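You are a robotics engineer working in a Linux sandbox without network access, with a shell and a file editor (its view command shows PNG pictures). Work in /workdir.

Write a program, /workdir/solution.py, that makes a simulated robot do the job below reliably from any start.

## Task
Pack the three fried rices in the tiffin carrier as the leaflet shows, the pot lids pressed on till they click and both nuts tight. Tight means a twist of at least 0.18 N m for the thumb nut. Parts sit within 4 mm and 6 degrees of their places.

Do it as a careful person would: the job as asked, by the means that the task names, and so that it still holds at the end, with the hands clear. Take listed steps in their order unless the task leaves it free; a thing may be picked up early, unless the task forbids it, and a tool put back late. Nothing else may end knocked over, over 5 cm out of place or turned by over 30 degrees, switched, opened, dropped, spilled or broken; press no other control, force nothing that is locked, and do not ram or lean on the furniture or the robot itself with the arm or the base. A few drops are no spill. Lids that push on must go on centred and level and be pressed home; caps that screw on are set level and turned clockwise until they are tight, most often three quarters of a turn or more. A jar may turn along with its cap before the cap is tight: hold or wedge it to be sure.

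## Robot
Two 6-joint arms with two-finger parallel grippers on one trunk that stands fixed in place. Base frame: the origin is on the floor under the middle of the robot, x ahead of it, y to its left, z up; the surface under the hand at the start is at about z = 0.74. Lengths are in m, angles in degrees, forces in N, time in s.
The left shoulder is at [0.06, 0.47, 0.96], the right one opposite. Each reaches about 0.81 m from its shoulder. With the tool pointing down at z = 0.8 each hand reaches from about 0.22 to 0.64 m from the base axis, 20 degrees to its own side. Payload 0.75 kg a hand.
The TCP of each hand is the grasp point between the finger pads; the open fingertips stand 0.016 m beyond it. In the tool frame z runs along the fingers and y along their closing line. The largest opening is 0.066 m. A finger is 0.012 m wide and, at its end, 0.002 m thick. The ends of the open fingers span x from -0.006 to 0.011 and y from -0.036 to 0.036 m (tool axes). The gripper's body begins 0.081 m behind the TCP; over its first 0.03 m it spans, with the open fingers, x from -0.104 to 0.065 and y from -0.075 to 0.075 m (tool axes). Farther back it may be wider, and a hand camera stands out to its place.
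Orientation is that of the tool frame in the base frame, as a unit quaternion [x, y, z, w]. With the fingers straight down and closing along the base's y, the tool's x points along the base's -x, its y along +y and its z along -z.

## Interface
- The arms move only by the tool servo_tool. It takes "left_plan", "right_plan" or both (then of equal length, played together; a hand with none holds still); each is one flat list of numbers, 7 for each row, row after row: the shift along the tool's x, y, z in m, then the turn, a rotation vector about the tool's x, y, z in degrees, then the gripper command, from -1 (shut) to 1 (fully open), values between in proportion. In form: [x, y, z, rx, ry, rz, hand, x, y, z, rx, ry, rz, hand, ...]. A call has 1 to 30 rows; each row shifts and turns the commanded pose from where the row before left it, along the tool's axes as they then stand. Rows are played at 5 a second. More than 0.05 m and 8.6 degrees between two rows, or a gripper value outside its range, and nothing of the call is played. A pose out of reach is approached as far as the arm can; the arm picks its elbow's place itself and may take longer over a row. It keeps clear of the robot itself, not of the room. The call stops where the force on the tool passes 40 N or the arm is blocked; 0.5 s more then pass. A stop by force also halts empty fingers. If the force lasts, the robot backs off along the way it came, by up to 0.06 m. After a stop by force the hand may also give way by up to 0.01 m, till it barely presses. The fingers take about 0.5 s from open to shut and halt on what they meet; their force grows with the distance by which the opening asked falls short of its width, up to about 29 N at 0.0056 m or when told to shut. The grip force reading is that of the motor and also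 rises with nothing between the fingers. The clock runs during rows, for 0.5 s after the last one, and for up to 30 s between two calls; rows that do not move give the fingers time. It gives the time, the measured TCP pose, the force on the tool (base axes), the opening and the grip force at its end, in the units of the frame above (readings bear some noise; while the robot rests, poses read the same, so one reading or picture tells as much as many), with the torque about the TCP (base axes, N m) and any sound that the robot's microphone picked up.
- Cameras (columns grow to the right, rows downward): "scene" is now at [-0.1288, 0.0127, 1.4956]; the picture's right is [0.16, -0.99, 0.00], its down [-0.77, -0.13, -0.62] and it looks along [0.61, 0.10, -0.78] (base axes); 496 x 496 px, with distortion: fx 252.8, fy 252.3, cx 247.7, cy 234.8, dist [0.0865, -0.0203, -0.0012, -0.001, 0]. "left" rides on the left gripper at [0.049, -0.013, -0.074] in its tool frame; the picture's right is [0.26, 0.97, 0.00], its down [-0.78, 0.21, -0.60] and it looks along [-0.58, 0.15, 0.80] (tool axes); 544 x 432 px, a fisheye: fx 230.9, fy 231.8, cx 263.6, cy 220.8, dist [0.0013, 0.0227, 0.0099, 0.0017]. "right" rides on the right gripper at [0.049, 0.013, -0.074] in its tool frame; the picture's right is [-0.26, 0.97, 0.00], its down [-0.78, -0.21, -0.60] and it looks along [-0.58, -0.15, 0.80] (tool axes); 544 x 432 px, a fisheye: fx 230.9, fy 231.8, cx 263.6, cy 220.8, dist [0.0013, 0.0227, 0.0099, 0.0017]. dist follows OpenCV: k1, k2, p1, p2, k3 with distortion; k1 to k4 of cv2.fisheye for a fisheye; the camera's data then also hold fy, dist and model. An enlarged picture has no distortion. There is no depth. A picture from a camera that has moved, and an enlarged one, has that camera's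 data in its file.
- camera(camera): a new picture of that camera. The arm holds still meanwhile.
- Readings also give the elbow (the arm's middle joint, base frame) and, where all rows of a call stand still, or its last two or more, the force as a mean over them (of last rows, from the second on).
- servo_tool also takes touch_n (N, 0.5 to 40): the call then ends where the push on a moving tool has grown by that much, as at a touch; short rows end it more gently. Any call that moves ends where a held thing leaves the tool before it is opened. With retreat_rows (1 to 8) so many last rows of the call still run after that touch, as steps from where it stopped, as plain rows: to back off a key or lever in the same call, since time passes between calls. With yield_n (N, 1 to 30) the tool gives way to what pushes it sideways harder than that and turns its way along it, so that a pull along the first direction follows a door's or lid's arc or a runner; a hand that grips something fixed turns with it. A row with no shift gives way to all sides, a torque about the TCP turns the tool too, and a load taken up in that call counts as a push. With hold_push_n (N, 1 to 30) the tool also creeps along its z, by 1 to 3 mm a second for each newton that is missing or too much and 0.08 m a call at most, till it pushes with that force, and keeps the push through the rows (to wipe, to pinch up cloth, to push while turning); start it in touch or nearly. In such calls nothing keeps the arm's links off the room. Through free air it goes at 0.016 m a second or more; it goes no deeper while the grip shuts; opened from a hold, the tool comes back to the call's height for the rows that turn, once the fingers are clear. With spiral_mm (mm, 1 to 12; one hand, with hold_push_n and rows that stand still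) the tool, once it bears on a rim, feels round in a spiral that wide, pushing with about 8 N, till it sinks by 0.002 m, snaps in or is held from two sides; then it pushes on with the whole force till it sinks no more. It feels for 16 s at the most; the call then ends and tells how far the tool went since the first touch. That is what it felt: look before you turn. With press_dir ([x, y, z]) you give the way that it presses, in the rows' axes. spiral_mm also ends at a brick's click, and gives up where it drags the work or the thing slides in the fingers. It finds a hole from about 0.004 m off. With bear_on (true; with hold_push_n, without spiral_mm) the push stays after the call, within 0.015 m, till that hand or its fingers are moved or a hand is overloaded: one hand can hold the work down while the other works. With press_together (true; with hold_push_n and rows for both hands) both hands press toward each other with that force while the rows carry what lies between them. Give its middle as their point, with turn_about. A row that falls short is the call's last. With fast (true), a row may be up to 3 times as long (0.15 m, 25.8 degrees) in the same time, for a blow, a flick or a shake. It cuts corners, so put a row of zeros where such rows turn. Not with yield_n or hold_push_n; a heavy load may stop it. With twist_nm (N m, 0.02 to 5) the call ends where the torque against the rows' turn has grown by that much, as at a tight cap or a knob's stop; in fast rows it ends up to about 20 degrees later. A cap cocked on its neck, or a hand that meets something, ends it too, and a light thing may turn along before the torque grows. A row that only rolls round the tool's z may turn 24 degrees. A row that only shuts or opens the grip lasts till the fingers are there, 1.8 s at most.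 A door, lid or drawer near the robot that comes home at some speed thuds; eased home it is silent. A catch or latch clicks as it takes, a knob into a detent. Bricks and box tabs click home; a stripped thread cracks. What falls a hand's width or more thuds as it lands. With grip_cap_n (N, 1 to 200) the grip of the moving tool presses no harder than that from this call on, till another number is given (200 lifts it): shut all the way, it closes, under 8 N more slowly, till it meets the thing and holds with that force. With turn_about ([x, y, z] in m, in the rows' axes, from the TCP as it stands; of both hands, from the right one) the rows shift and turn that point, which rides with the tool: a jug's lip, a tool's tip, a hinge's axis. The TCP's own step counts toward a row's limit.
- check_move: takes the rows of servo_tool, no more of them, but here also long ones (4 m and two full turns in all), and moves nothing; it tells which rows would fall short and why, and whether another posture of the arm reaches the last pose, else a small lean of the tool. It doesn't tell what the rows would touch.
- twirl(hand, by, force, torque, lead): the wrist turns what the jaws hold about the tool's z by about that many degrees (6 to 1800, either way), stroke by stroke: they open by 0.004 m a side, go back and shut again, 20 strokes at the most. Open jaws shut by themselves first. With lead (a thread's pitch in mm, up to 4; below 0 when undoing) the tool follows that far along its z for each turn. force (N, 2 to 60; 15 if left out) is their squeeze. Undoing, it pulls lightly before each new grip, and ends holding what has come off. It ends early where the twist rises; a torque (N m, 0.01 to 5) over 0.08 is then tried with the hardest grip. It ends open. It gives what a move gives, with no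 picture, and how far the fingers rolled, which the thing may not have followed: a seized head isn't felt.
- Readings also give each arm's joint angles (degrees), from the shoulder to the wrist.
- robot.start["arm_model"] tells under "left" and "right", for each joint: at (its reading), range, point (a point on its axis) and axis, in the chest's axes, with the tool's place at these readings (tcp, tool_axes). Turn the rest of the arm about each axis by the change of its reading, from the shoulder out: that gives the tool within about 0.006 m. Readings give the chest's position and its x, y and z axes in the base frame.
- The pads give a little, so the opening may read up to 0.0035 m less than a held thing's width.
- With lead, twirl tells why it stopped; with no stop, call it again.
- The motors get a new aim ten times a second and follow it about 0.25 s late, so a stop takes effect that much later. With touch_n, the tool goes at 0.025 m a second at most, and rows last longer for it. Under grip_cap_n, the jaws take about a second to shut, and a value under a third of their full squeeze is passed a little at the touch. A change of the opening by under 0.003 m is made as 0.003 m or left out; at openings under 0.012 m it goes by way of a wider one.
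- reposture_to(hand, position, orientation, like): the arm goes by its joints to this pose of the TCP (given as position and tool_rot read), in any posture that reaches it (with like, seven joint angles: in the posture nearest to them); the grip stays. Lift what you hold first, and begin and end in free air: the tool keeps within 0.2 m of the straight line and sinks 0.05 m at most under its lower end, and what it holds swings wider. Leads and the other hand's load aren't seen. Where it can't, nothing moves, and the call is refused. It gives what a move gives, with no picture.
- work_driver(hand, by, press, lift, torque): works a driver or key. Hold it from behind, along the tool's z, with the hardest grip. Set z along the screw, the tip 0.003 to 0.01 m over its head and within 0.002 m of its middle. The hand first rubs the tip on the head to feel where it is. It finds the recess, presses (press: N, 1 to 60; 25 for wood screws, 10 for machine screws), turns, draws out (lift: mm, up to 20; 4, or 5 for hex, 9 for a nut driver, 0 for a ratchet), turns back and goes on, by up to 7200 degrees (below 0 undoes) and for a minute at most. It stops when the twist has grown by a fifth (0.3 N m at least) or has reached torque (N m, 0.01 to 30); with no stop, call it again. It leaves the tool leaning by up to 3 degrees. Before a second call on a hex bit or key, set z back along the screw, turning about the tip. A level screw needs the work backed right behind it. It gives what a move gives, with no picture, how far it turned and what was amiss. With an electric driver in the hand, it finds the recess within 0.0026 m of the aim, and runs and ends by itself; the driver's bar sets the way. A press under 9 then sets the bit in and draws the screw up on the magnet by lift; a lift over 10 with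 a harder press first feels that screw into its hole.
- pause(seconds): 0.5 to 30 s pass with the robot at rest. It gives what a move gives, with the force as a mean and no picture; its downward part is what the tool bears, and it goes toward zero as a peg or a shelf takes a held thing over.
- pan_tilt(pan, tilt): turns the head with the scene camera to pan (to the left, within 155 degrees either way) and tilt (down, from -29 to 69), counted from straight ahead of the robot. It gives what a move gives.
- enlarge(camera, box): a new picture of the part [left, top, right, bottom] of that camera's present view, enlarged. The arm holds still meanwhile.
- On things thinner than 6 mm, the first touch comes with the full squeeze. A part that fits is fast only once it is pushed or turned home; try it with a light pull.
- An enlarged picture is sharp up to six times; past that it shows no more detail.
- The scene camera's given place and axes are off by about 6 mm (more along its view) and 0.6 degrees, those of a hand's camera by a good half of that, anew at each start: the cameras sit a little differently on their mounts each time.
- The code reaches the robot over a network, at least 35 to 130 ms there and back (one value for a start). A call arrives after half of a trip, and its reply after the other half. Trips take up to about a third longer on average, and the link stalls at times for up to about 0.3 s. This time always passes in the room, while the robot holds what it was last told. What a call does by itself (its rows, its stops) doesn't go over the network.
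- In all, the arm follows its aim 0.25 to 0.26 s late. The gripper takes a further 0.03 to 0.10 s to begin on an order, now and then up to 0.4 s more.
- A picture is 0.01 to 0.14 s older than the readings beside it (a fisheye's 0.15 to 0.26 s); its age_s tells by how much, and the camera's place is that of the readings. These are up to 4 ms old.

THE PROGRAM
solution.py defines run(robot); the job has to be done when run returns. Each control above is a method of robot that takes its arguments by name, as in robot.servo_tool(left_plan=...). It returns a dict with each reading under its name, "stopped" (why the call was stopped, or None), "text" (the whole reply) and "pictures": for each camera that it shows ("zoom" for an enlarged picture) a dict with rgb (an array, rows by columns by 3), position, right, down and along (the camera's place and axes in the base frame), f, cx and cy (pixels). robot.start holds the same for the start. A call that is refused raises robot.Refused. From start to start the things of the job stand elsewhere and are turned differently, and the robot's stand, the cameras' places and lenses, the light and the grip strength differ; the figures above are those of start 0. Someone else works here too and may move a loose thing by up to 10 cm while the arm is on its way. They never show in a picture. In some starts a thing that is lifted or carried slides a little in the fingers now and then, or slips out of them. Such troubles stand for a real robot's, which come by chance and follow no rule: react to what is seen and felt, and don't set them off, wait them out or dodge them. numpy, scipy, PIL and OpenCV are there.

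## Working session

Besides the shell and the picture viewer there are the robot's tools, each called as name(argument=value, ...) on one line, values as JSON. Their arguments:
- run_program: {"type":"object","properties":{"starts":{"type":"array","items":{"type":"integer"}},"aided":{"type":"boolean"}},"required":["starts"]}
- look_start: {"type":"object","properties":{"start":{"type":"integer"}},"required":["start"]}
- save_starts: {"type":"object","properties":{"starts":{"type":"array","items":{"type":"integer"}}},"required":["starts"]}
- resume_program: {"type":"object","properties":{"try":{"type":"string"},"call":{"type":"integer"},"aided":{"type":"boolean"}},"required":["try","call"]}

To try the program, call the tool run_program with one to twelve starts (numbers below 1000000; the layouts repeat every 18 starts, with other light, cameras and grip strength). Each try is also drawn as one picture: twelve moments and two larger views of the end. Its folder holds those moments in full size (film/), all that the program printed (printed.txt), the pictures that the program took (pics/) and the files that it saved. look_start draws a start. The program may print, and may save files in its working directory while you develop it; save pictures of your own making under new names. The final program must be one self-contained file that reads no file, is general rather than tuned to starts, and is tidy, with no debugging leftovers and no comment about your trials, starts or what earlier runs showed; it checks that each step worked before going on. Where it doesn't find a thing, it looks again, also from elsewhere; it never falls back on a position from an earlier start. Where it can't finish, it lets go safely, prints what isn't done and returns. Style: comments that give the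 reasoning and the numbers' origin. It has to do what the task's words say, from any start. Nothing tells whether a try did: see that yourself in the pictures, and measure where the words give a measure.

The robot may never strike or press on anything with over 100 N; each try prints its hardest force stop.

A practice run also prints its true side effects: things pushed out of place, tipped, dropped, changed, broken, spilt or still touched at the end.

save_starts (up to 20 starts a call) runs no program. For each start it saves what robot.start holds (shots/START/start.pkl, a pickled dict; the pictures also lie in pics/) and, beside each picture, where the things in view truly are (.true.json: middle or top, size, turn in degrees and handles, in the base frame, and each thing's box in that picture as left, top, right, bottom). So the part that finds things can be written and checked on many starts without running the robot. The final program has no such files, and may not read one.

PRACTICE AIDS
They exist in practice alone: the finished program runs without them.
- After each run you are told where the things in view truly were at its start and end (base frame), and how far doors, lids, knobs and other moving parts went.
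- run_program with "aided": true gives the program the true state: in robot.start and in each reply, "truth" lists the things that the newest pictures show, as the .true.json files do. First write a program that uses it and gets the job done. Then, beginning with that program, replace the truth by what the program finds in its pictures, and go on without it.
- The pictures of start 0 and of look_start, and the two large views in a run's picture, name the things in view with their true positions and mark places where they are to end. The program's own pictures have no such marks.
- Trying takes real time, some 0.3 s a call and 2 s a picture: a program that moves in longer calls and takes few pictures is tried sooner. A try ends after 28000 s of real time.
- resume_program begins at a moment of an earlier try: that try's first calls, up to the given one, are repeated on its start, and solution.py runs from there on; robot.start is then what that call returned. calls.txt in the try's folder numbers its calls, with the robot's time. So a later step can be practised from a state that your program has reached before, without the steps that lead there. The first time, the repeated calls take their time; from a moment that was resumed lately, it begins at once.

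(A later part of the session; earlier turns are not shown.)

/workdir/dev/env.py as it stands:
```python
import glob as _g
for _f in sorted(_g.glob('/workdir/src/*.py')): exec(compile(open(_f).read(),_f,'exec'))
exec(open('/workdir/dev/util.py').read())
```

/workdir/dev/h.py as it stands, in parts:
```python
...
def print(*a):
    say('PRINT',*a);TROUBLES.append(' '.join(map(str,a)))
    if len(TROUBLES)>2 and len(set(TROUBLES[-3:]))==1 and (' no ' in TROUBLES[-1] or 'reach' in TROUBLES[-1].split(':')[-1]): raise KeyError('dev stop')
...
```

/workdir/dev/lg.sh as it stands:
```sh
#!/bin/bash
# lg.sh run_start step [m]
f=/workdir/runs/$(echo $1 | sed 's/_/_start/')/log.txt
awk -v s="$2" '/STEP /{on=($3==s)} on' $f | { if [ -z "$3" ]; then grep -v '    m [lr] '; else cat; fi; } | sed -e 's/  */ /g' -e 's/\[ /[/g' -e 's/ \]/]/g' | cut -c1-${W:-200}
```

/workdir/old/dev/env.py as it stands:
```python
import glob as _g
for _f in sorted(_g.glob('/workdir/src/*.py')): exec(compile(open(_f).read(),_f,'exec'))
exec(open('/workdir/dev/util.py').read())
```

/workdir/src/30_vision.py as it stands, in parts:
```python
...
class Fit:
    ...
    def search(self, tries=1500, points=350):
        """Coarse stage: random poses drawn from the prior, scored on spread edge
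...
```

```bash
cd /workdir; W=230 dev/lg.sh 017_58 13 m | sed -n '/START_NUT/,/SCREW_DOWN/p' | head -60; echo; for s in 165 77 61 58 65 67 54 62; do echo "== $s"; grep -E 'START_NUT|SCREW_DOWN|PRINT the (left|right) nut|TIGHTEN' runs/017_start$s/log.txt | awk '{printf "%s%s ",$1,substr($2,1,5)}'; echo; done
```

```text
[896] START_NUT left [0. 76. 174.8]
[901] m l n15 e[0.8 0.2 -0.5][-0.6 0.5 0.1] F[5.7 -7.9 2.6] w25.8 
[901] WATCH right [0.4 0.1 0.9]
[913] m r n28 e[-0.1 -2.4 -12.4][-1.4 0.5 0.3] F[2.6 4.3 1.2] w65.8 
[913] L103 l sc0.58 d[0.2 -0.1 2.5][0.2 0.3 -0.] | frame 0.49/141 [0.7 0. 0.3] y0.2 t0.1 | held 0.43/426 [0.5 0.8 -1.3] [0.3 0.4 0.] @[1.1 75.4 203.6] t1.3
[919] m l n3 e[-0.2 0.8 1.3][-0.1 0.1 -0.] F[-3.1 3.8 -2.7] w25.8 
[921] m l n3 e[-0.1 0.5 -0.6][-0. 0.2 0.1] F[-3.9 4.1 -2.6] w25.8 
[922] m l n3 e[-0.2 0.3 1.7][0. 0.1 -0.] F[-5.1 5.4 -3.1] w25.8 
[922] L104 l sc0.57 d[-0.5 -0.4 -0.5][0.2 -0.2 -0.1] | frame 0.51/174 [-0.9 -0. 0.3] y0.0 t0.1 | held 0.44/381 [0.2 0.6 -0.9] [-0.1 0.6 -0.] @[-0. 76.3 191.6] t1.8
[928] m l n3 e[0.1 -0.6 4.][-0.6 -0.3 -0.] F[1.4 -1.7 0.4] w25.8 touch 
[928] L105 l sc0.58 d[-0.3 0.5 0.4][0. 0.1 0.] | frame 0.50/150 [-0.3 0.3 0.4] y-0.0 t0.1 | held 0.43/344 [0.7 0.5 -1.7] [-0.3 0.6 -0.] @[0.1 75.1 187.5] t2.2
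[934] m l n3 e[0.1 0.2 -0.3][-0.1 -0.1 0.] F[3.7 -3.5 0.] w25.8 touch 
[934] L106 l sc0.58 d[0.5 -0.2 -0.1][-0. 0.1 0.] | frame 0.49/156 [0.5 -0.2 -0.] y0.0 t0.1 | held 0.44/387 [0.4 0.8 -1.1] [0.2 0.3 0.1] @[0.5 75.6 195.] t1.6
[939] m l n3 e[-1. 0.6 -2.4][0.3 0.3 -0.] F[-1.2 1.9 -1.7] w25.8 
[941] m l n3 e[0.9 -0.9 2.4][-0.6 -0.4 -0.] F[5.7 -5.9 2.4] w25.8 
[943] m l n3 e[-0.7 -0. 2.1][-0.1 0. 0.] F[-1.4 0.6 -1.5] w25.8 
[943] L107 l sc0.57 d[-0.4 -0.3 -0.2][-0. -0.2 0.] | frame 0.53/163 [-0.4 -0.2 0.] y-0.0 t0.1 | held 0.45/397 [0. 0.4 -0.6] [-0.3 1.1 -0.] @[-1. 76. 193.2] t2.0
[948] m l n3 e[-0.7 0.2 -0.9][0. 0.3 0.1] F[4.5 -5.5 1.2] w25.8 
[950] m l n3 e[-0.2 -0.3 -0.8][-0. -0. 0.] F[1.3 -1.2 -0.8] w25.8 
[952] m l n3 e[0.2 0.2 -1.7][0.1 0. -0.1] F[6.9 -8.3 2.4] w25.8 
[952] L108 l sc0.57 d[-0.6 0.4 0.1][0. 0.1 -0.] | frame 0.49/144 [-0.3 0.2 0.4] y-0.1 t0.1 | held 0.42/361 [0.3 0.6 -1.1] [0.2 0.4 -0.1] @[0. 76.3 188.4] t1.4
[957] m l n3 e[0.1 1.2 0.2][0.2 0. -0.] F[4.3 -4.4 0.4] w25.8 
[959] m l n3 e[0.9 -0.2 0.1][-0.1 -0.2 0.1] F[0.6 -0.4 -1.1] w25.8 
[961] m l n3 e[0.8 -0.2 0.1][-0.1 -0.2 0.] F[2.4 -3.6 0.2] w25.8 
[961] L109 l sc0.56 d[0.2 -0.3 0.3][0. 0. 0.] | frame 0.49/158 [0.2 -0.3 0.1] y0.1 t0.1 | held 0.44/380 [0.1 0.4 -0.7] [-0.1 1.1 0.] @[0.7 75.9 191.8] t1.6
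[966] m l n3 e[0.2 0.2 0.1][0.1 -0.1 -0.] F[3.3 -3. 0.9] w25.8 
[968] m l n3 e[-0.2 0.3 -0.][0.1 -0.1 -0.] F[-1.3 2. -2.2] w25.8 
[970] m l n3 e[-0.1 0.2 0.3][0.1 0. -0.] F[4.8 -5. 1.6] w25.8 
[970] L110 l sc0.57 d[0.2 -0.2 0.1][-0.1 -0. -0.] | frame 0.55/164 [-0. -0.2 -0.1] y0.0 t0.1 | held 0.43/383 [0.2 0.5 -0.8] [-0.2 0.8 0.] @[0.2 76. 192.4] t1.8
[975] m l n3 e[-1. 0.7 0.][0.1 0.3 -0.] F[-5.9 5.3 -3.9] w25.8 touch 
[975] L111 l sc0.57 d[-0.3 0. 0.][0. -0. -0.] | frame 0.52/169 [-0.2 0.4 0.2] y-0.0 t0.1 | held 0.42/353 [0.3 0.7 -1.2] [0.1 0.7 -0.] @[-0.9 76.4 183.8] t2.0
[980] m l n3 e[0. -0.2 1.8][-0.2 0.1 -0.] F[-1.4 1.1 -1.7] w25.8 touch 
[980] L112 l sc0.57 d[-0.3 0.5 0.4][0.1 -0.1 0.] | frame 0.51/171 [-0. 0.1 0.1] y0.0 t0.1 | held 0.40/350 [0.6 0.8 -1.5] [0.7 -0.1 -0.] @[-1. 76.2 182.6] t1.5
[980] LET_GO left
[986] m l n2 e[-0.8 -0.2 1.3][-0. 0.3 -0.2] F[-5.7 7. -3.9] w34.7 
[993] m r n27 e[-0.4 -1.2 -3.2][1. -0.4 -0.1] F[2.7 -0.9 2.7] w65.8 
[995] m l n2 e[1. -0.4 -1.][0. 0.4 -0.3] F[-1. 1.8 -3.6] w34.7 
[995] SCREW_DOWN left nut [0. 76. 174.8]

== 165
[878]START [1020]SCREW [1168]TIGHT [1199]PRINT [1317]PRINT [1321]PRINT [1322]PRINT 
== 77
[821]START [969]SCREW [1101]TIGHT [1339]START [1414]SCREW [1414]PRINT [1453]PRINT [1591]PRINT [1722]SCREW [1722]PRINT [1758]PRINT [1890]SCREW [1890]PRINT [2123]PRINT 
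== 61
[894]START [1004]SCREW [1143]TIGHT [1209]START [1305]SCREW [1457]TIGHT 
== 58
[896]START [995]SCREW [1126]TIGHT [1234]START [1305]SCREW [1439]TIGHT 
== 65
[1029]START [1224]SCREW [1345]TIGHT [1439]START [1496]SCREW [1638]TIGHT 
== 67
[909]PRINT [1018]START [1264]SCREW [1264]PRINT [1592]START [1671]SCREW [1800]TIGHT [1860]START [1933]SCREW [1933]PRINT [2008]START [2222]PRINT [2286]START [2516]PRINT [2581]START [2718]SCREW [2861]TIGHT 
== 54
[1142]START [1230]SCREW [1366]TIGHT [1424]START [1632]SCREW [1764]TIGHT 
== 62
[1015]START [1344]PRINT [1398]START [1574]SCREW [1716]TIGHT [1774]START [1995]PRINT [2030]PRINT [2030]PRINT [2030]PRINT [2030]PRINT [2030]PRINT [2030]PRINT 
```

```bash
cd /workdir; cat > dev/nl.py <<'E'
import re,sys
import numpy as np
for s in sys.argv[1:]:
    print('==',s);on=False;line='';touch=False
    for l in open(f'runs/{s.replace("_","_start")}/log.txt'):
        l=re.sub(r' +',' ',l.strip()).replace('[ ','[').replace(' ]',']')
        b=l.split('] ',1)[1] if '] ' in l else l
        if b.startswith('START_NUT'): on=True;line=l[:20]+': ';sy=76 if 'left' in l else -76;continue
        if not on: continue
        if b.startswith('m ') and 'touch' in b: touch=True
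        m=re.search(r'^L(\d+).*held ([\d.]+)/.* \[([^\]]*)\] (SLID )?@\[([^\]]*)\] t([\d.]+)',b)
        if m:
            p=np.array(m.group(5).split(),float)-[0,sy,174.8];t=float(m.group(6))
            if touch: line+=f"{prev}>({p[0]:.1f},{p[1]:.1f},{p[2]:.1f}{f' t{t:.0f}' if t>3 else ''}) "
            prev=f"L{m.group(1)}[{p[0]:.1f},{p[1]:.1f},{p[2]:.0f}{f' t{t:.0f}' if t>3 else ''}]" if not touch else '';touch=False
        if b.split(' ')[0] in('PRINT','LET_GO'): print(line,b[:50]);on=False
E
python dev/nl.py 017_165 017_77 017_61 017_58 017_65 017_67 017_54 017_62
```

```text
== 017_165
[878] START_NUT left: L110[-0.1,-0.2,17]>(0.5,-0.5,12.9) >(0.5,-0.3,17.0) L118[-0.3,0.0,16]>(-1.2,-0.6,12.1) >(-1.0,-0.2,5.8)  LET_GO left
== 017_77
[821] START_NUT left: L107[0.0,-0.2,15]>(0.1,0.0,13.4) >(0.1,0.1,14.9) L113[-0.1,-0.1,17]>(0.3,-0.9,13.3) >(1.3,-0.9,20.3) L116[1.0,0.3,18]>(1.8,-0.7,13.2) >(2.9,-1.6,18.7) L121[-0.8,-0.1,17]>(-1.3,-0.4,8.6) >(-1.2,-0.5,6.2)  LET_GO left
[1339] START_NUT rig: L150[-0.2,-0.3,16]>(0.6,0.3,11.5) >(0.6,0.2,10.2)  LET_GO right
== 017_61
[894] START_NUT left: L113[0.1,0.1,16]>(0.0,-0.1,13.0) >(0.9,0.2,19.0) L118[-0.1,0.3,17]>(-1.1,0.1,8.3) >(-0.6,-0.2,6.2)  LET_GO left
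[1209] START_NUT rig: L142[0.3,0.1,15]>(-0.0,-0.9,9.0) >(-0.5,-0.6,5.3)  LET_GO right
== 017_58
[896] START_NUT left: L104[-0.0,0.3,17]>(0.1,-0.9,12.7) >(0.5,-0.4,20.2) L110[0.2,0.0,18]>(-0.9,0.4,9.0) >(-1.0,0.2,7.8)  LET_GO left
[1234] START_NUT rig: L135[0.1,0.0,15]>(-0.7,1.0,6.7)  LET_GO right
== 017_65
[1029] START_NUT lef: L129[0.0,0.2,16]>(-0.1,-0.1,13.1) >(-0.0,-0.4,22.3) L132[0.1,-0.1,16]>(1.0,-0.6,13.0) >(0.0,0.0,21.4) L138[1.0,-0.2,16]>(1.0,-0.8,13.2) >(1.3,-0.5,19.2) L145[-1.0,-0.1,16]>(-1.0,0.4,8.9) >(-1.2,0.7,8.8)  LET_GO left
[1439] START_NUT rig: L164[0.2,-0.1,16]>(-0.0,0.0,11.5) >(-0.4,0.0,10.0)  LET_GO right
== 017_67
[1018] START_NUT lef: L128[-0.1,-0.1,15]>(0.1,0.5,12.9) >(1.0,0.6,21.2) L131[0.1,0.1,17]>(0.1,-0.5,12.7 t4) >(1.1,-0.7,20.3) L139[1.2,-1.1,19]>(1.9,-1.7,12.4) >(2.5,-1.8,18.6) L147[-0.2,-0.3,15]>(-1.6,0.6,12.4) >(-1.2,0.6,23.0) L150[0.5,0.8,17]>(0.4,0.6,11.9) >(2.0,-0.4,9.1)  LET_GO left
[1592] START_NUT lef: L173[0.0,-0.5,15]>(0.6,-0.6,5.2)  LET_GO left
[1860] START_NUT rig: L195[0.3,0.0,17]>(0.4,-0.5,11.8) >(1.0,-0.5,7.4 t3)  LET_GO right
[2008] START_NUT rig: L211[-0.1,0.1,15]>(0.4,0.8,13.4) >(0.5,0.7,19.6) L214[-0.1,0.3,16]>(1.1,1.2,13.3) >(0.4,0.6,18.7) L218[0.9,-0.1,17]>(1.7,0.7,13.3) >(1.1,0.4,20.2) L221[-1.1,-0.3,17]>(0.1,0.6,13.0) >(0.2,0.0,21.7) L226[0.3,0.7,17]>(1.1,1.8,13.3) >(1.8,2.1,19.6) L232[0.4,-0.8,16]>(0.7,-0.7,13.2)  PRINT the right nut: the nut does not go on its ro
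[2286] START_NUT rig: >(-1.2,-1.7,26.9) L241[0.2,0.0,16]>(0.2,0.5,13.0) >(-0.4,-0.4,17.7) L248[-0.0,0.3,17]>(1.0,1.0,13.4) >(-0.7,-0.1,19.0) L253[1.0,0.3,16]>(0.4,0.2,13.7) >(-0.1,-0.6,18.7) L257[-0.7,0.2,17]>(-0.8,0.5,12.8) >(-0.3,0.5,21.2) L260[-0.0,1.1,15]>(0.4,1.4,13.5) >(0.2,1.0,22.5) L266[-0.1,-1.1,16]>(0.3,-0.6,13.4)  PRINT the right nut: the nut does not go on its ro
[2581] START_NUT rig: >(-0.3,-1.2,30.7) L276[-0.2,0.2,16]>(0.2,0.5,13.4) >(0.7,0.3,21.1) L284[-0.1,-0.5,18]>(-1.2,-0.4,7.4) >(-1.5,-0.2,7.4)  LET_GO right
== 017_54
[1142] START_NUT lef: L138[0.2,-0.3,15]>(-0.3,0.1,12.1) >(-0.5,-0.1,8.1)  LET_GO left
[1424] START_NUT rig: L157[0.1,0.3,17]>(-0.6,-0.3,13.5 t3) >(-0.2,0.1,14.1 t3) L161[-0.0,0.2,16]>(-0.4,0.0,16.2) >(-0.6,-0.5,18.5) L169[1.1,0.4,16]>(0.5,0.1,13.2) >(0.3,1.4,18.3) L177[-0.5,-0.2,14]>(-1.3,-1.1,10.6) >(-1.0,-1.3,9.5)  LET_GO right
== 017_62
[1015] START_NUT lef: L128[-1.9,0.0,23 t3]>(1.8,-0.9,13.2) >(1.5,-1.2,21.6 t4) L136[0.1,0.6,17]>(0.8,-0.8,13.2) >(1.4,-0.8,14.5) L139[0.9,-0.2,15]>(0.9,-0.4,13.1) >(0.6,0.0,17.0 t4) L147[-1.1,0.6,13]>(-1.3,-0.8,13.4) >(-1.5,-0.5,16.2) L155[0.1,0.8,14]>(-0.2,0.2,13.3) >(-0.4,0.9,19.5) L159[-0.1,-1.0,15]>(0.7,-2.0,13.0)  PRINT the left nut: the nut does not go on its rod
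[1398] START_NUT lef: >(-2.0,1.1,30.5) L170[0.0,0.2,16]>(0.1,-0.1,13.2) >(-0.0,-0.2,19.6) L174[0.2,-0.1,16]>(1.2,-1.1,12.7) >(0.5,-0.5,16.7) L177[0.5,-0.2,16]>(0.6,-0.3,12.7) >(0.4,0.3,17.3) L180[-1.1,0.2,16]>(-1.3,-0.1,13.4) >(-1.8,0.8,19.0) L186[-0.1,0.6,17]>(0.2,-0.2,11.5) >(0.2,-0.2,9.6)  LET_GO left
[1774] START_NUT rig: L210[-0.5,0.9,14]>(0.4,0.9,12.6) >(0.7,0.1,19.7) L213[-0.2,0.2,16]>(-0.6,0.9,12.9) >(-0.0,0.8,16.7) L216[0.6,0.0,16]>(0.7,0.3,12.9) >(1.0,-1.0,20.9) L219[-1.1,0.1,16]>(-0.6,0.6,12.3) >(-0.7,-0.4,17.3) L222[-0.1,0.7,17]>(0.3,0.5,13.6) >(1.1,-0.2,20.0) L229[-0.5,-1.0,16]>(1.2,-0.3,12.5)  PRINT the right nut: the nut does not go on its ro
```

```bash
cd /workdir; ls runs/017_start62/pics | wc -l; python - <<'E'
from PIL import Image
a=Image.open('/workdir/runs/017_start62/L170.jpg');b=Image.open('/workdir/runs/017_start67/L241.jpg');print(a.size,b.size)
W=max(a.width,b.width);im=Image.new('RGB',(W,a.height+b.height));im.paste(a,(0,0));im.paste(b,(0,a.height));im=im.resize((2000,int(im.height*2000/W)));im.save('/workdir/tmp/a.png')
E
cat src/30_vision.py
```

```text
1210
(2828, 707) (2828, 707)
# ---------------------------------------------------------------- pictures
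# Changes are taken relative to the brightness, so that an edge's strength does not
# depend on the light. Colour counts more than brightness, which shadows change too.
TONE = np.array([[0.33, 1.1, 0.45], [0.34, -1.1, 0.45], [0.33, 0, -0.9]], np.float32)
EDGE = 0.03     # relative change per pixel that counts as half an edge


class View:
    """A picture with its camera. T is the camera's pose: right, down, along, place."""

    def __init__(self, picture, T=None):
        self.rgb = np.asarray(picture["rgb"])
        self.height, self.width = self.rgb.shape[:2]
        self.f = np.array([picture["f"], picture.get("fy", picture["f"])])
        self.centre = np.array([picture["cx"], picture["cy"]]) - PIXEL_ORIGIN
        self.model, self.dist = picture.get("model"), picture.get("dist")
        axes = np.column_stack([picture[k] for k in ("right", "down", "along")])
        self.T = pose(picture["position"], Rotation.from_matrix(axes).as_matrix()) if T is None else T
        self.smooth = cv2.GaussianBlur(self.rgb.astype(np.float32), (0, 0), 0.8) + 14
        self.screens = []       # things that block this view alone
        self._maps = {}

    def project(self, points):
        c = (points - self.T[:3, 3]) @ self.T[:3, :3]
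        if self.model == "fisheye":
            rho = np.maximum(np.hypot(c[..., 0], c[..., 1]), 1e-9)
            a = np.arctan2(rho, c[..., 2])
            k, b = self.dist, np.minimum(a, 1.5) ** 2
            xy = c[..., :2] * (a * (1 + b * (k[0] + b * (k[1] + b * (k[2] + b * k[3])))) / rho)[..., None]
        else:
            xy = c[..., :2] / np.maximum(c[..., 2:], 1e-4)
            if self.dist is not None:
                k1, k2, p1, p2, _ = self.dist
                x, y = xy[..., 0], xy[..., 1]
                b = np.minimum(x * x + y * y, 3.0)
                g = 1 + b * (k1 + b * k2)
                xy = np.stack([x * g + 2 * p1 * x * y + p2 * (b + 2 * x * x),
                               y * g + 2 * p2 * x * y + p1 * (b + 2 * y * y)], -1)
        return xy * self.f + self.centre

    def shows(self, uv, margin=3):
        ok = ((uv >= margin) & (uv <= np.array([self.width, self.height]) - 1 - margin)).all(-1)
        if self.model == "fisheye":     # the lens draws a circle of 272 px radius
            ok &= norm(uv - self.centre, axis=-1) < 266 - margin
        return ok

    def edge_maps(self, reach):
        """Edge strength (0..255) for 8 directions of the normal, spread over an odd reach of pixels."""
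        if not self._maps:
            along = across = total = np.float32(0)
            for weights in TONE.T:
                tone = cv2.transform(cv2.log(self.smooth), weights[None])
                gx, gy = (cv2.Sobel(tone, -1, *d, scale=1 / 8) for d in ((1, 0), (0, 1)))
                along, across, total = along + gx * gx - gy * gy, across + 2 * gx * gy, total + gx * gx + gy * gy
            along, across, total = (cv2.GaussianBlur(m, (0, 0), 1.0) for m in (along, across, total + EDGE ** 2))
            shares = (cv2.addWeighted(along, np.cos(a), across, np.sin(a), 0) / total for a in np.arange(8) * np.pi / 4)
            self._maps[1] = np.array([cv2.convertScaleAbs(share.clip(0) ** 2, alpha=255) for share in shares])
        if reach not in self._maps:
            square = np.ones((reach, reach), np.uint8)
            self._maps[reach] = np.array([cv2.blur(cv2.dilate(m, square), square.shape) for m in self._maps[1]])
        return self._maps[reach]


def edge_way(normals):
    """Which of the edge maps belongs to each normal."""
    return np.rint(np.arctan2(normals[:, 1], normals[:, 0]) * 8 / np.pi).astype(int) % 8


def sample(image, uv):
    """Bilinear samples of an image at pixel places of shape (n, m, 2)."""
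    return cv2.remap(image, uv.astype(np.float32), None, cv2.INTER_LINEAR, borderMode=cv2.BORDER_REPLICATE)


class Freedom:
    """Things and views that may move together about centre, with covariance cov
    (shift in m, turn in rad, base axes)."""

    def __init__(self, members, centre, cov):
        self.members, self.centre = list(members), np.array(centre, float)
        values, vectors = np.linalg.eigh(np.diag(np.square(cov)) if np.ndim(cov) == 1 else cov)
        keep = values > 1e-14
        self.root = vectors[:, keep] * np.sqrt(values[keep])
        self.cov = self.root @ self.root.T


def spread(shift, turn):
    """Standard deviations for a Freedom from mm and degrees (one value or three)."""
    return np.r_[np.broadcast_to(shift, 3) * 1e-3, rad(np.broadcast_to(turn, 3))]


class Fit:
    """Moves things and cameras till the things' edges lie on the pictures' edges.

    The unknowns x are the Freedoms' twists in units of their standard deviations.
    """

    def __init__(self, views, things, freedoms, blockers=(), gap=4.0):
        self.views, self.things, self.freedoms, self.gap = views, list(things), freedoms, gap
        self.blockers = [b for b in blockers if b not in self.things]
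        self.start = {m: m.T for f in freedoms for m in f.members}
        self.cuts = np.cumsum([0] + [f.root.shape[1] for f in freedoms])
        self.x = np.zeros(self.cuts[-1])
        self.support, self.seen, self.score, self.near = {}, {}, 0.0, 0.0

    def move_to(self, x):
        self.x = x
        for member, T in self.start.items():
            for i, f in reversed(list(enumerate(self.freedoms))):
                if member in f.members:
                    T = twisted(T, f.root @ x[self.cuts[i]:self.cuts[i + 1]], f.centre)
            member.T = T

    def share(self, things):
        """The support of some things taken together."""
        return sum(self.support[t] * self.seen[t] for t in things) / max(sum(self.seen[t] for t in things), 1)

    def pick(self, gap, margin=3):
        """Choose edge points that each view can see, about gap pixels apart."""
        self.picked = []
        for view in self.views:
            eye, parts = view.T[:3, 3], []
            for k, thing in enumerate(self.things):
                if not any((thing in f.members) != (view in f.members) for f in self.freedoms) and self.freedoms:
                    continue
                P, D = thing.shape.edges(apply(inv(thing.T), eye))
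                W = apply(thing.T, P)
                uv = view.project(W)
                run = norm(view.project(W + D @ thing.T[:3, :3].T * thing.shape.step) - uv, axis=1)
                ok = view.shows(uv, margin)
                total = np.cumsum(np.minimum(run / gap, 1) * ok)
                keep = np.flatnonzero(np.diff(np.floor(total), prepend=0) > 0)
                parts.append((np.full(len(keep), k), P[keep], D[keep], W[keep]))
            if not parts:
                continue
            owner, P, D, W = (np.concatenate(a) for a in zip(*parts))
            free = np.ones(len(W), bool)
            for thing in self.things + self.blockers + view.screens:
                back = inv(thing.T)
                slack = 0.0003 if thing in self.things else -0.001
                free &= ~thing.shape.hides(apply(back, W), apply(back, eye), slack)
            if free.any():
                self.picked.append((view, owner[free], P[free], D[free]))

    def linearise(self):
        """For each view: pixels, normals, and how the pixels move with x."""
        poses = np.array([t.T for t in self.things])
        for view, owner, P, D in self.picked:
            R = poses[owner, :3, :3]
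            W = np.einsum("nij,nj->ni", R, P) + poses[owner, :3, 3]
            uv = view.project(W)
            G = np.stack([(view.project(W + e) - uv) / 1e-5 for e in np.eye(3) * 1e-5], -1)
            along = unit(np.einsum("nij,nj->ni", G, np.einsum("nij,nj->ni", R, D)))
            J = np.zeros((len(W), 2, len(self.x)))
            for i, f in enumerate(self.freedoms):
                sign = np.array([t in f.members for t in self.things], float)[owner] - (view in f.members)
                if sign.any():
                    full = np.concatenate([G, cross((W - f.centre)[:, None], G)], -1)
                    J[:, :, self.cuts[i]:self.cuts[i + 1]] = full @ f.root * sign[:, None, None]
            yield view, owner, uv, np.c_[-along[:, 1], along[:, 0]], J

    def search(self, tries=1500, points=350):
        """Coarse stage: random poses drawn from the prior, scored on spread edge
        maps, then drawn again closer and closer round the best ones."""
        self.pick(self.gap, margin=-20)
        data = list(self.linearise())
        if not data:
            return self
        rng = np.random.default_rng(0)
        skip = max(1, sum(len(d[2]) for d in data) // points)
        data = [(v, uv[::skip], edge_way(n[::skip]), J[::skip]) for v, _, uv, n, J in data]
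        J = np.concatenate([d[3] for d in data]).reshape(-1, len(self.x))
        power, modes = np.linalg.eigh(J.T @ J * 2 / len(J))
        pixels = np.sqrt(np.maximum(power, 1e-9))     # mean pixel travel per sigma of each mode
        count = 255 * len(J) / 2
        best, radius = np.zeros((1, len(self.x))), pixels.max()
        while True:
            reach = int(np.clip(radius / 2.5, 1, 9)) | 1
            steps = rng.standard_normal((tries, len(self.x))) * np.minimum(radius / pixels, 1.2) @ modes.T
            X = best[np.arange(tries) % len(best)] + steps
            X[:len(best)] = best
            score = -0.004 * ((X + self.x) ** 2).sum(1)
            for view, uv, way, J in data:
                at = (X.astype(np.float32) @ J.reshape(-1, len(self.x)).T.astype(np.float32)
                      + (uv.ravel() + 0.5).astype(np.float32)).astype(np.int32)
                u, v = at[:, 0::2].clip(0, view.width - 1), at[:, 1::2].clip(0, view.height - 1)
                score += view.edge_maps(reach).ravel()[(way * view.height + v) * view.width + u].sum(1) / count
            best = X[np.argsort(-score)[:max(4, int(min(radius, 10) * 4))]]
            if radius < 1.0:
                break
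            radius *= 0.5
            tries = max(400, tries * 2 // 3)
        self.move_to(self.x + best[0])
        return self

    def refine(self, widths=(3.0, 1.5, 0.8)):
        """Fine stage: pull each point onto an edge along its normal, by weights
        that narrow from round to round (widths in pixels)."""
        information = np.eye(len(self.x))
        for turn, width in enumerate(widths):
            if turn in (0, len(widths) - 1):
                self.pick(self.gap)
            data = list(self.linearise())
            if not data:
                self.support = {t: 0.0 for t in self.things}
                self.seen = {t: 0 for t in self.things}
                return self
            found = [edge_peaks(view, uv, n, int(2.5 * width) + 3) for view, _, uv, n, _ in data]
            place, strength = (np.concatenate(a) for a in zip(*found))
            A = np.concatenate([np.einsum("ni,nij->nj", n, J) for _, _, _, n, J in data])
            owner = np.concatenate([d[1] for d in data])
            # Neighbouring points err alike, so a thing's points count as 40 at most.
            share = np.minimum(1, 40 / np.bincount(owner).clip(1))[owner] ** 0.75
            dx = np.zeros(len(self.x))
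            for w in (width, width * 0.8, width * 0.6, width * 0.6):
                w = max(w, 0.6)
                like = strength * np.exp(-0.5 * ((place - (A @ dx)[:, None]) / w) ** 2)
                total = like.sum(1)
                weight = total / (total + 0.15) * share / 0.5 ** 2
                target = (like * place).sum(1) / (total + 1e-9)
                information = np.eye(len(self.x)) + A.T @ (A * weight[:, None])
                dx = np.linalg.solve(information, A.T @ (weight * target) - self.x)
            self.move_to(self.x + dx)
        miss = place - (A @ dx)[:, None]
        self.hit = (strength * np.exp(-0.5 * miss ** 2)).max(1)
        self.near = (strength * np.exp(-0.5 * (miss / 2.5) ** 2)).max(1).mean()
        self.normals = np.concatenate([d[3] for d in data])
        self.seen = {t: int((owner == k).sum()) for k, t in enumerate(self.things)}
        self.support = {t: self.hit[owner == k].sum() / max(self.seen[t], 1) for k, t in enumerate(self.things)}
        self.score = self.hit.mean()
        self.cov = np.linalg.inv(information)
        for i, f in enumerate(self.freedoms):
            part = slice(self.cuts[i], self.cuts[i + 1])
            f.cov = f.root @ self.cov[part, part] @ f.root.T
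        return self


def edge_peaks(view, uv, normals, reach):
    """The three strongest edges within reach pixels along each normal:
    their offsets and strengths (0..1)."""
    steps = np.arange(-reach - 2, reach + 3)
    line = uv[:, None] + normals[:, None] * steps[:, None]
    side = 1.5 * np.c_[normals[:, 1], -normals[:, 0]][:, None]
    left, middle, right = (sample(view.smooth, line + s * side) for s in (-1, 0, 1))
    profile = (left + middle + right) / 3
    level = profile[:, :-4] + profile[:, 4:]
    rise = profile[:, 2:] - profile[:, :-2]
    a, b, c, skew = (np.sqrt((((d / level) @ TONE) ** 2).sum(2)) for d in
                     (rise[:, :-2], rise[:, 1:-1], rise[:, 2:], (right - left)[:, 2:-2]))
    # skew is large where an edge crosses at an angle.
    strength = ((b > a) & (b >= c)) * b * b / (b * b + 1.3 * skew ** 2 + EDGE ** 2)
    place = steps[2:-2] + 0.5 * (a - c) / np.minimum(a - 2 * b + c, -1e-9)
    top = np.argsort(-strength, 1)[:, :3]
    return np.take_along_axis(place, top, 1).clip(-reach, reach), np.take_along_axis(strength, top, 1)
```

View /workdir/tmp/a.png

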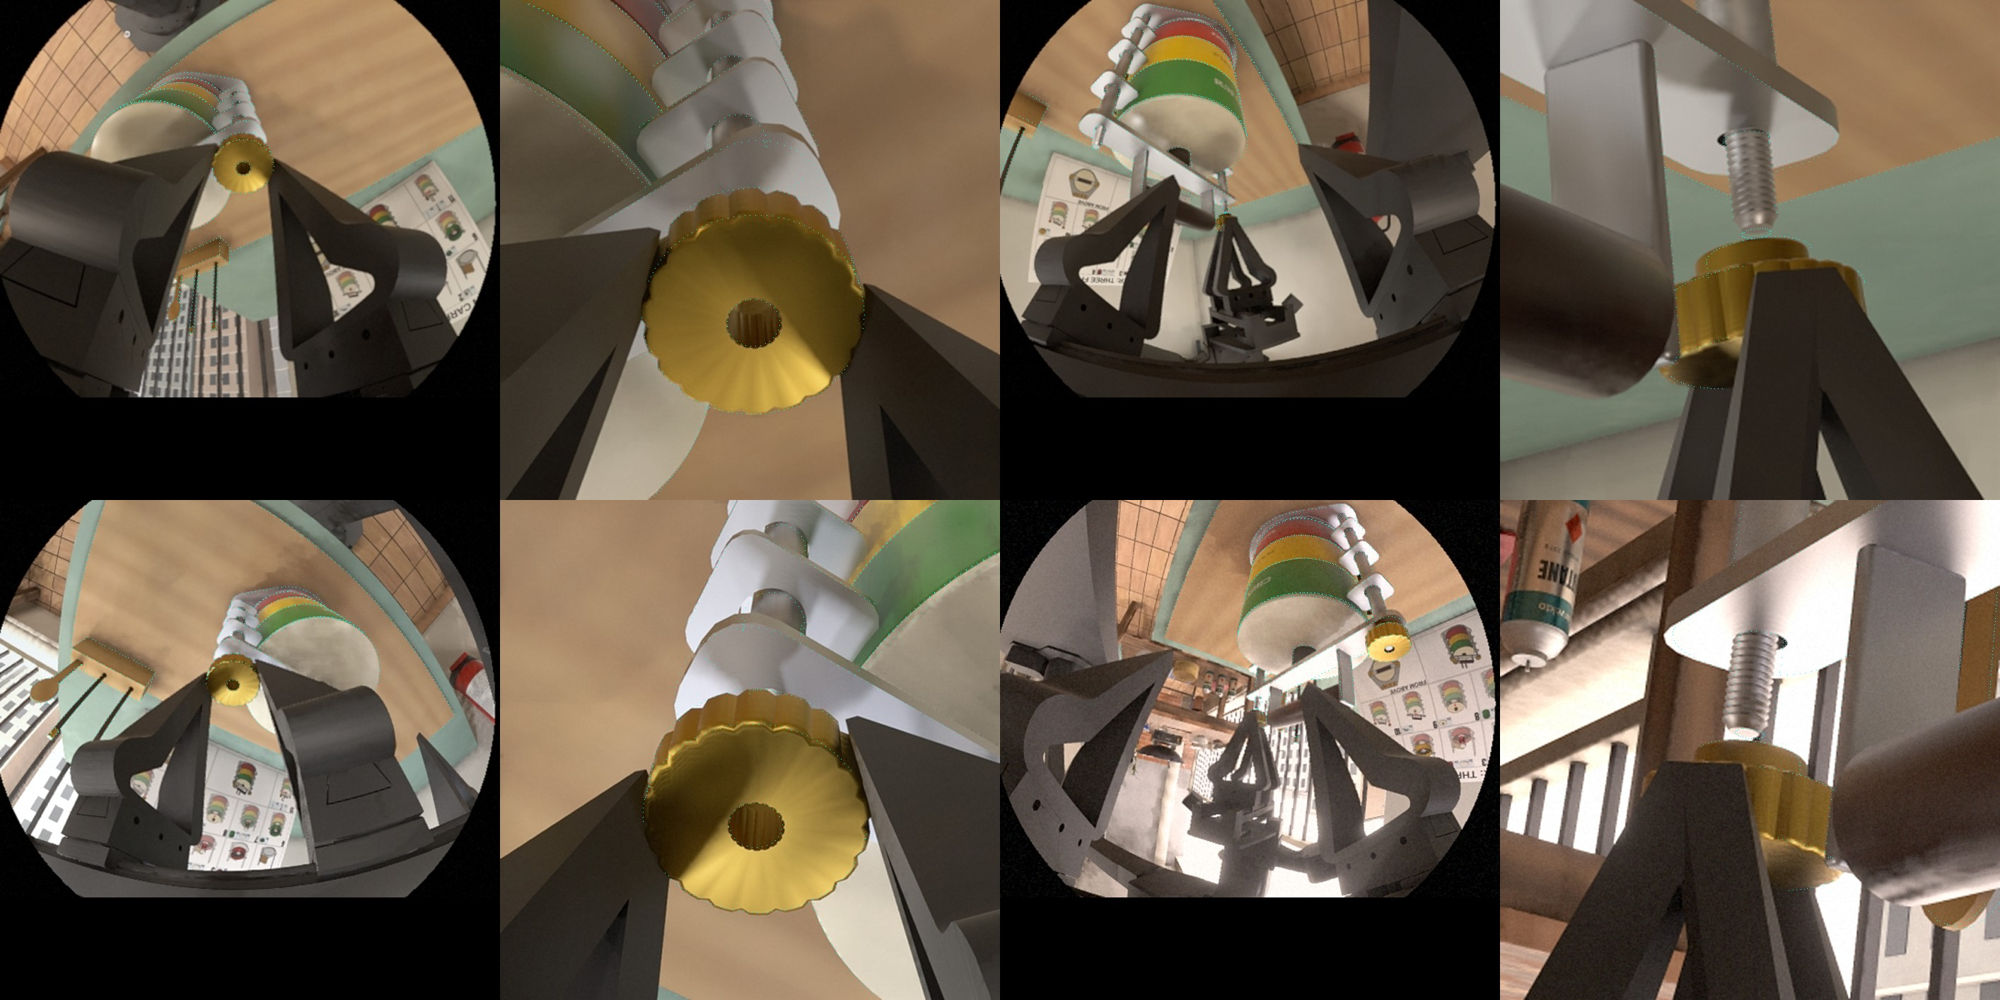

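```bash
cd /workdir; W=200 dev/lg.sh 017_54 17 m | head -30; cat dev/replay.py | head -40; ls runs/017_start54/P*; python - <<'E'
from PIL import Image
a=Image.open('/workdir/runs/017_start54/P3.jpg');print(a.size)
w,h=a.size
a.crop((int(w*.3),int(h*.05),int(w*.95),int(h*.95))).save('/workdir/tmp/a.png')
E
```

```text
[1909] STEP 17 the paddle
[1909] FETCH paddle [82. -26. 4.] 0.084
[1909] GRAB right paddle [-0. -8.8 139.] [0. 0. 1.]
[1909] q [4. 49. 58. 47. 68. -91.] lean 45.0
[1919] m l n27 e[-0.6 -0.8 -4.2][-1.1 -0.4 -0.3] F[-1. 0.3 -2.3] w66.0 
[1923] m r n11 e[-1. 1.2 -0.2][1. 0.4 -0.2] F[0.9 0.1 -1.3] w23.7 
[1923] L200 r sc0.55 d[2.4 -2.5 -0.3][0.4 0.6 0.9] | paddle 0.47/87 [4.5 -1.9 2.4] y1.0 t5.6
[1925] m r n2 e[-0.1 0.1 -3.][0.3 0.1 0.] F[3. 0.1 -1.6] w23.7 
[1925] L201 r sc0.55 d[-0. -0.4 -0.7][0.1 0.2 -0.1] | paddle 0.46/93 [0.6 -0.8 -0.1] y-2.8 t10.7
[1927] m r n2 e[0.1 -0.3 1.3][0.4 -0.3 -0.1] F[3.4 0.7 -0.3] w23.7 
[1929] m r n5 e[0.1 0.8 1.][0.1 0.1 -0.1] F[2. 0.4 -0.7] w23.7 
[1930] PRINT the paddle: the paddle is not between the fingers
[1930] FREE_HANDS
[1932] m r n3 e[0.3 0.3 -1.1][0.2 0.2 0.3] F[4.6 0.4 -0.3] w0.0 touch 
[1932] SURVEY None
[1938] m r n23 e[-2.2 0. 5.4][0.2 -1.9 0.2] F[1.5 -0.4 1.9] w0.0 
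[1938] cpu 2 missing []
[1938] PRINT the paddle: the carrier is not seen
[1938] FREE_HANDS
[1938] SURVEY None
[1938] cpu 2 missing []
[1938] PRINT the paddle: the carrier is not seen
[1938] FREE_HANDS
[1938] SURVEY None
[1938] cpu 2 missing []
[1938] PRINT the paddle: the carrier is not seen
[1938] FREE_HANDS
[1938] SURVEY None
[1938] cpu 2 missing []
[1938] PRINT the paddle: the carrier is not seen
exec(open('/workdir/dev/env.py').read())
def looks(run): return {l[-1]:l for l in pickle.load(open(f'/workdir/runs/{run}/log.pkl','rb')) if l[0]=='look'}
def things_of(l):
    th=[Thing(k,T,colour=c) for k,c,T,*_ in l[8]];held=[t for t,x in zip(th,l[8]) if x[3]]
    return th,(held[0] if held else None)
def pics_of(run):
    """picture files grouped by look"""
    fs=sorted(glob.glob(f'/workdir/runs/{run}/pics/*.png'));return fs
def rebuild(run,n):
    """a Job in the state after look n (the other arm parked)"""
    exec(open('/workdir/dev/fake.py').read().split("exec(open('/workdir/dev/env.py').read())")[1],globals())
    L=looks(run);l=L[n];Cell.find_mount=staticmethod(lambda arm,v:setattr(arm,'mount',inv(arm.fk(arm.q))@v.T))
    c=Job(Fake(0));th,held=things_of(l);c.things=th;c.set_board([t for t in th if t.kind=='board'][0]);c.carrier=[t for t in th if t.kind=='frame']
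    c.carrier+=[t for t in th if t is not held and t.kind!='frame' and norm(t.p[:2]-c.frame.p[:2])<.09 and t.p[2]>.7515]
    for a in c.arms:
        a.place(a.ik(tool_at(np.array([0.25, 1.17 * a.shoulder[1], 1.04]), 0.0)))
        if a.name==l[1]:
            a.errors,a.mount,a.width=l[5],l[6],l[7];a.held=held
            if held: a.grip=a.anchor=inv(l[3])@held.T
            a.place(l[2]);arm=a
    return c,arm
def why(c,arm,goal,rise=0.03,radius=.5):
    gap=c.gaps(arm,arm.width);print('goal q',deg(arm.ik(goal)).round(),'gap',round(gap(goal)*1e3),'start',round(gap(arm.T)*1e3))
    for T in c.arch(arm,arm.T,goal,max(arm.T[2,3],goal[2,3])+rise,radius)[::3]: print('  ',(T[:3,3]*1e3).round(),deg(arm.ik(T)).round(),round(gap(T)*1e3))
runs/017_start54/P1.jpg
runs/017_start54/P2.jpg
runs/017_start54/P3.jpg
runs/017_start54/P4.jpg
runs/017_start54/P5.jpg
runs/017_start54/P6.jpg
runs/017_start54/P7.jpg
runs/017_start54/P8.jpg
(2323, 953)
```

View /workdir/tmp/a.png

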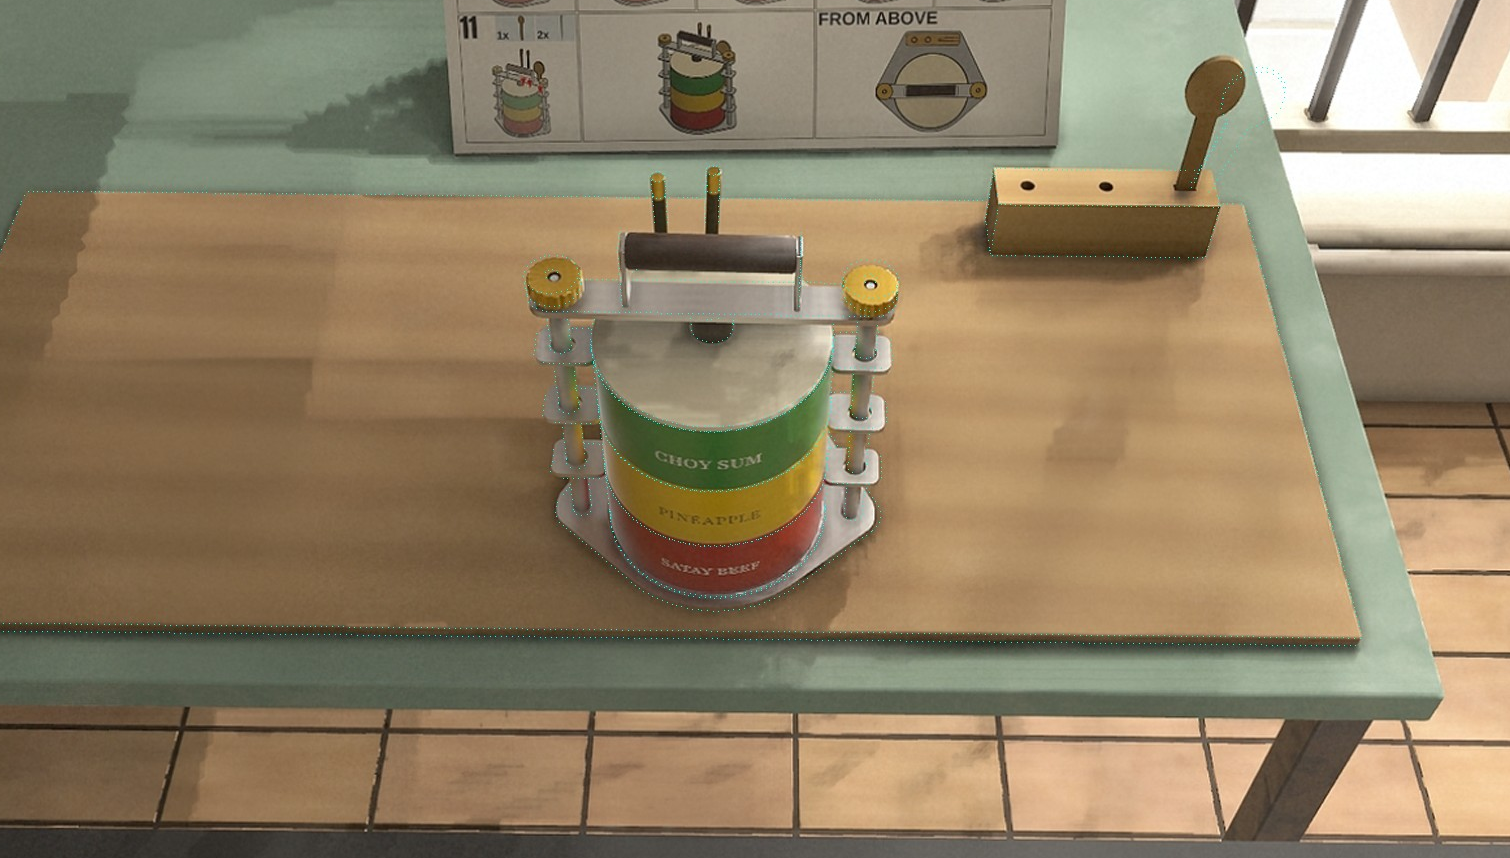

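```bash
cd /workdir; W=210 dev/lg.sh 017_61 17 m | head -64
```

```text
[1617] STEP 17 the paddle
[1617] FETCH paddle [82. -26. 4.] 0.084
[1617] GRAB right paddle [-0. -6.3 139.7] [0. 0. 1.]
[1617] q [3. 37. 75. 38. 65. -92.] lean 35.0
[1628] m l n28 e[-2.6 1.8 -2.8][-1.2 -0.9 0.3] F[-2.4 -0.6 -2.5] w66.0 
[1632] m r n14 e[0.3 -0.4 0.8][1.3 0.1 -0.2] F[-3.6 -0.4 -1.4] w23.6 
[1632] L165 r sc0.64 d[2.2 -2.9 -2.6][0.9 -0.1 0.4] | paddle 0.68/73 [4.9 -2. 0.9] y2.9 t6.2
[1634] m r n2 e[0. -0.2 -3.2][0.3 0.2 -0.2] F[7.4 -0.6 -0.7] w23.6 
[1634] L166 r sc0.62 d[-0.9 0.2 0.4][0.1 0. 0.1] | paddle 0.47/82 [1.4 -0.4 -0.2] y-3.2 t8.2
[1636] m r n1 e[-0. 1.6 -1.3][0.1 -0.3 0.4] F[4.9 0.8 -0.1] w23.6 
[1638] m r n5 e[-0.8 1.4 0.9][0.3 0.1 -0.] F[-3.4 0.9 -0.2] w23.6 
[1640] m r n1 e[-0.3 0.7 -0.4][0.2 0.2 -0.3] F[-3.9 0.4 -1.8] w23.6 
[1643] m r n6 e[-4.1 -1.3 -42.4][-0.4 4.1 0.2] F[15.1 -0.1 -13.7] w3.0 
[1643] L167 r sc0.69 d[5.9 1.4 1.4][0.1 -0.1 0.3] | held 0.76/83 [1.2 4.8 1.9] [-0.4 -1.2 0.3] @[190.2 -328.3 12.1] t5.5
[1645] STOPPED stopped in row 4 (right hand): the arm was blocked; the commanded pose is now the measured one
[1645] PRINT the paddle: the right arm: stopped in row 4 (right hand): the arm was blocked; the commanded pose is now the measured one
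[1645] FREE_HANDS
[1648] m r n3 e[-3.8 -0.3 -11.4][-0.5 1. 0.1] F[-6.7 -0.2 -2.9] w2.9 touch 
[1648] SURVEY None
[1654] m r n20 e[-2.4 2. 0.2][-0.1 -0.8 0.1] F[-1.1 1.2 0.] w2.9 
[1654] cpu 1 missing []
[1662] m r n25 e[2.3 -1. -17.2][-1.3 1.1 0.] F[-0.8 0. -1.3] w2.9 
[1662] WATCH left [0.5 -0. 0.8]
[1669] m l n25 e[1.2 1.9 -6.6][1.1 0.3 0.1] F[-1.1 -0.1 1.8] w66.0 
[1669] INSERT right [82. -26. 4.] [[0. 0. 0.]]
[1669] L168 r sc0.55 d[-3.7 5.3 2.8][-0.8 -0. 0.5] | frame 0.51/727 [3.3 4.8 0.3] y0.4 t0.3 | held 0.82/338 [1.4 10.2 0.6] [2.6 -0.7 -7.2] @[74.6 -27.6 71.4] t1.6
[1674] m r n2 e[-0.4 -1.5 -2.9][-0.5 0.4 0.] F[-4.5 -2.8 -2.1] w2.9 
[1674] L169 r sc0.56 d[1.1 1.6 -1.7][0.1 -0. 1.2] | frame 0.39/699 [0.2 -0.6 -0.3] y1.9 t0.3 | held 0.79/335 [1.4 10.4 0.4] [3.4 -0.7 -7.1] @[73.2 -30. 75.7] t2.0
[1678] m r n2 e[0. -1.5 0.2][-0.2 0.2 -0.2] F[-7.7 -5.4 -2.8] w2.9 
[1680] m r n1 e[-0.1 0.2 -1.4][-0.3 0.1 -0.1] F[-2.9 -2.2 -1.7] w2.9 
[1680] L170 r sc0.59 d[-0.1 0.8 -0.4][-0. -0. 0.1] | frame 0.45/677 [0.4 0.4 -0.3] y-0.1 t0.3 | held 0.73/443 [0.3 7.7 0.1] [1.4 -0.6 -1.4] @[80.5 -29.3 75.5] t2.5
[1684] m r n2 e[0.7 -1. -3.][-0.1 0. -0.1] F[3.4 3. -0.8] w2.9 
[1685] m r n1 e[-0.1 -1.2 -0.6][-0.3 0. -0.] F[-3.7 -2.4 -2.6] w2.9 
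[1687] m r n1 e[0.2 0.7 1.5][0.2 -0.3 0.] F[8.7 6.7 2.4] w2.9 
[1688] m r n1 e[-0.4 0.3 0.1][-0.1 -0. 0.2] F[3. 4. 0.9] w2.9 
[1690] m r n4 e[-0.5 0.2 1.][0. -0. -0.] F[7.1 4.7 1.5] w2.9 touch 
[1690] L171 r sc0.56 d[0.7 0.1 0.2][0.1 0.1 -0.2] | frame 0.43/679 [0.1 0.8 -0.2] y0.0 t0.2 | held 0.71/536 [-0.3 7.1 0.2] [1.7 -0.4 -1.4] @[81.4 -27.3 64.5] t0.3
[1690] LOWER right [82. -26. 4.] 0
[1695] m r n3 e[-0.2 0.5 2.3][-0. -0.2 0.] F[6.2 6.1 2.4] w2.9 touch 
[1697] m r n3 e[1.8 1.6 15.5][1.2 -0.6 -0.6] F[4.5 2.1 7.3] w3.0 touch 
[1699] m r n2 e[-1.6 -1.7 -5.9][-0.7 0.6 0.1] F[-8.5 -7.3 -5.9] w2.9 
[1699] INSERT right [82. -26. 4.] [[0. 0. 0.]]
[1699] L172 r sc0.56 d[-0. 0.2 -0.5][0.1 -0. -0.1] | frame 0.43/689 [0. 0.4 -0.2] y0.0 t0.3 | held 0.69/501 [-0.6 6.1 -0.1] [1.4 -0.2 -1.7] @[81.9 -26.4 47.9] t0.3
[1699] LOWER right [82. -26. 4.] 0
[1704] m r n3 e[1.7 3.1 16.9][1.6 -0.6 -0.6] F[2.3 0.8 6.8] w3.0 touch 
[1705] m r n2 e[-0.9 -1.8 -7.7][-0.6 0.4 -0.] F[6.6 3.9 -1.9] w2.9 
[1705] INSERT right [82. -26. 4.] [[0. 0. 0.]]
[1705] L173 r sc0.59 d[0.2 -0.1 0.6][-0. 0.2 -0.2] | frame 0.48/344 [0.1 0.4 -0.1] y0.0 t0.2 | held 0.64/362 [-1.8 3.3 0.5] [-0.3 0.2 -1.7] @[81.9 -26. 49.6] t0.9
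[1705] LOWER right [82. -26. 4.] 0
[1710] m r n3 e[3.2 3.8 17.5][2. -0.6 -1.] F[4.1 1.8 7.2] w3.3 touch 
[1712] m r n2 e[-1.4 -1.2 -5.5][-0.5 0.5 0.1] F[-1. -0.3 -4.3] w3.0 
[1712] PRINT the paddle: the paddle hangs on its way down
[1712] FREE_HANDS
[1714] m l n3 e[0.4 -0.1 -6.7][0.1 0.6 0.] F[2.8 -1.6 -0.1] w66.0 touch 
[1716] m r n3 e[1.2 2. 12.1][1. -0.9 -0.1] F[3.7 2.1 1.2] w2.9 touch 
[1716] SURVEY None
[1724] m l n25 e[0.2 -0.1 -1.6][-0.9 -0.5 -0.1] F[-0.9 -1.1 -3.2] w66.0 
[1731] m r n26 e[-2.9 0.5 -1.8][2.1 -2.5 -0.1] F[-1.5 0.7 -0.1] w2.9 
[1731] cpu 4 missing []
[1741] m r n26 e[-0.6 -3.5 -17.][-1.3 1.2 -0.1] F[4.3 2.9 1.3] w2.9 
[1741] WATCH left [0.5 -0. 0.8]
[1748] m l n25 e[0.7 2.3 -6.8][1.1 0.5 0.] F[-6.5 5. -1.5] w66.0 
[1748] INSERT right [82. -26. 4.] [[0. 0. 0.]]
[1748] L174 r sc0.54 d[-1.9 -2. 0.4][0. -0.3 -1.3] | frame 0.44/674 [2.9 5.5 0.2] y0.5 t0.2 | held 0.67/508 [1.2 -3.5 0.2] [-3.1 -1. -6.8] @[77.9 -48.1 70.7] t4.4
```

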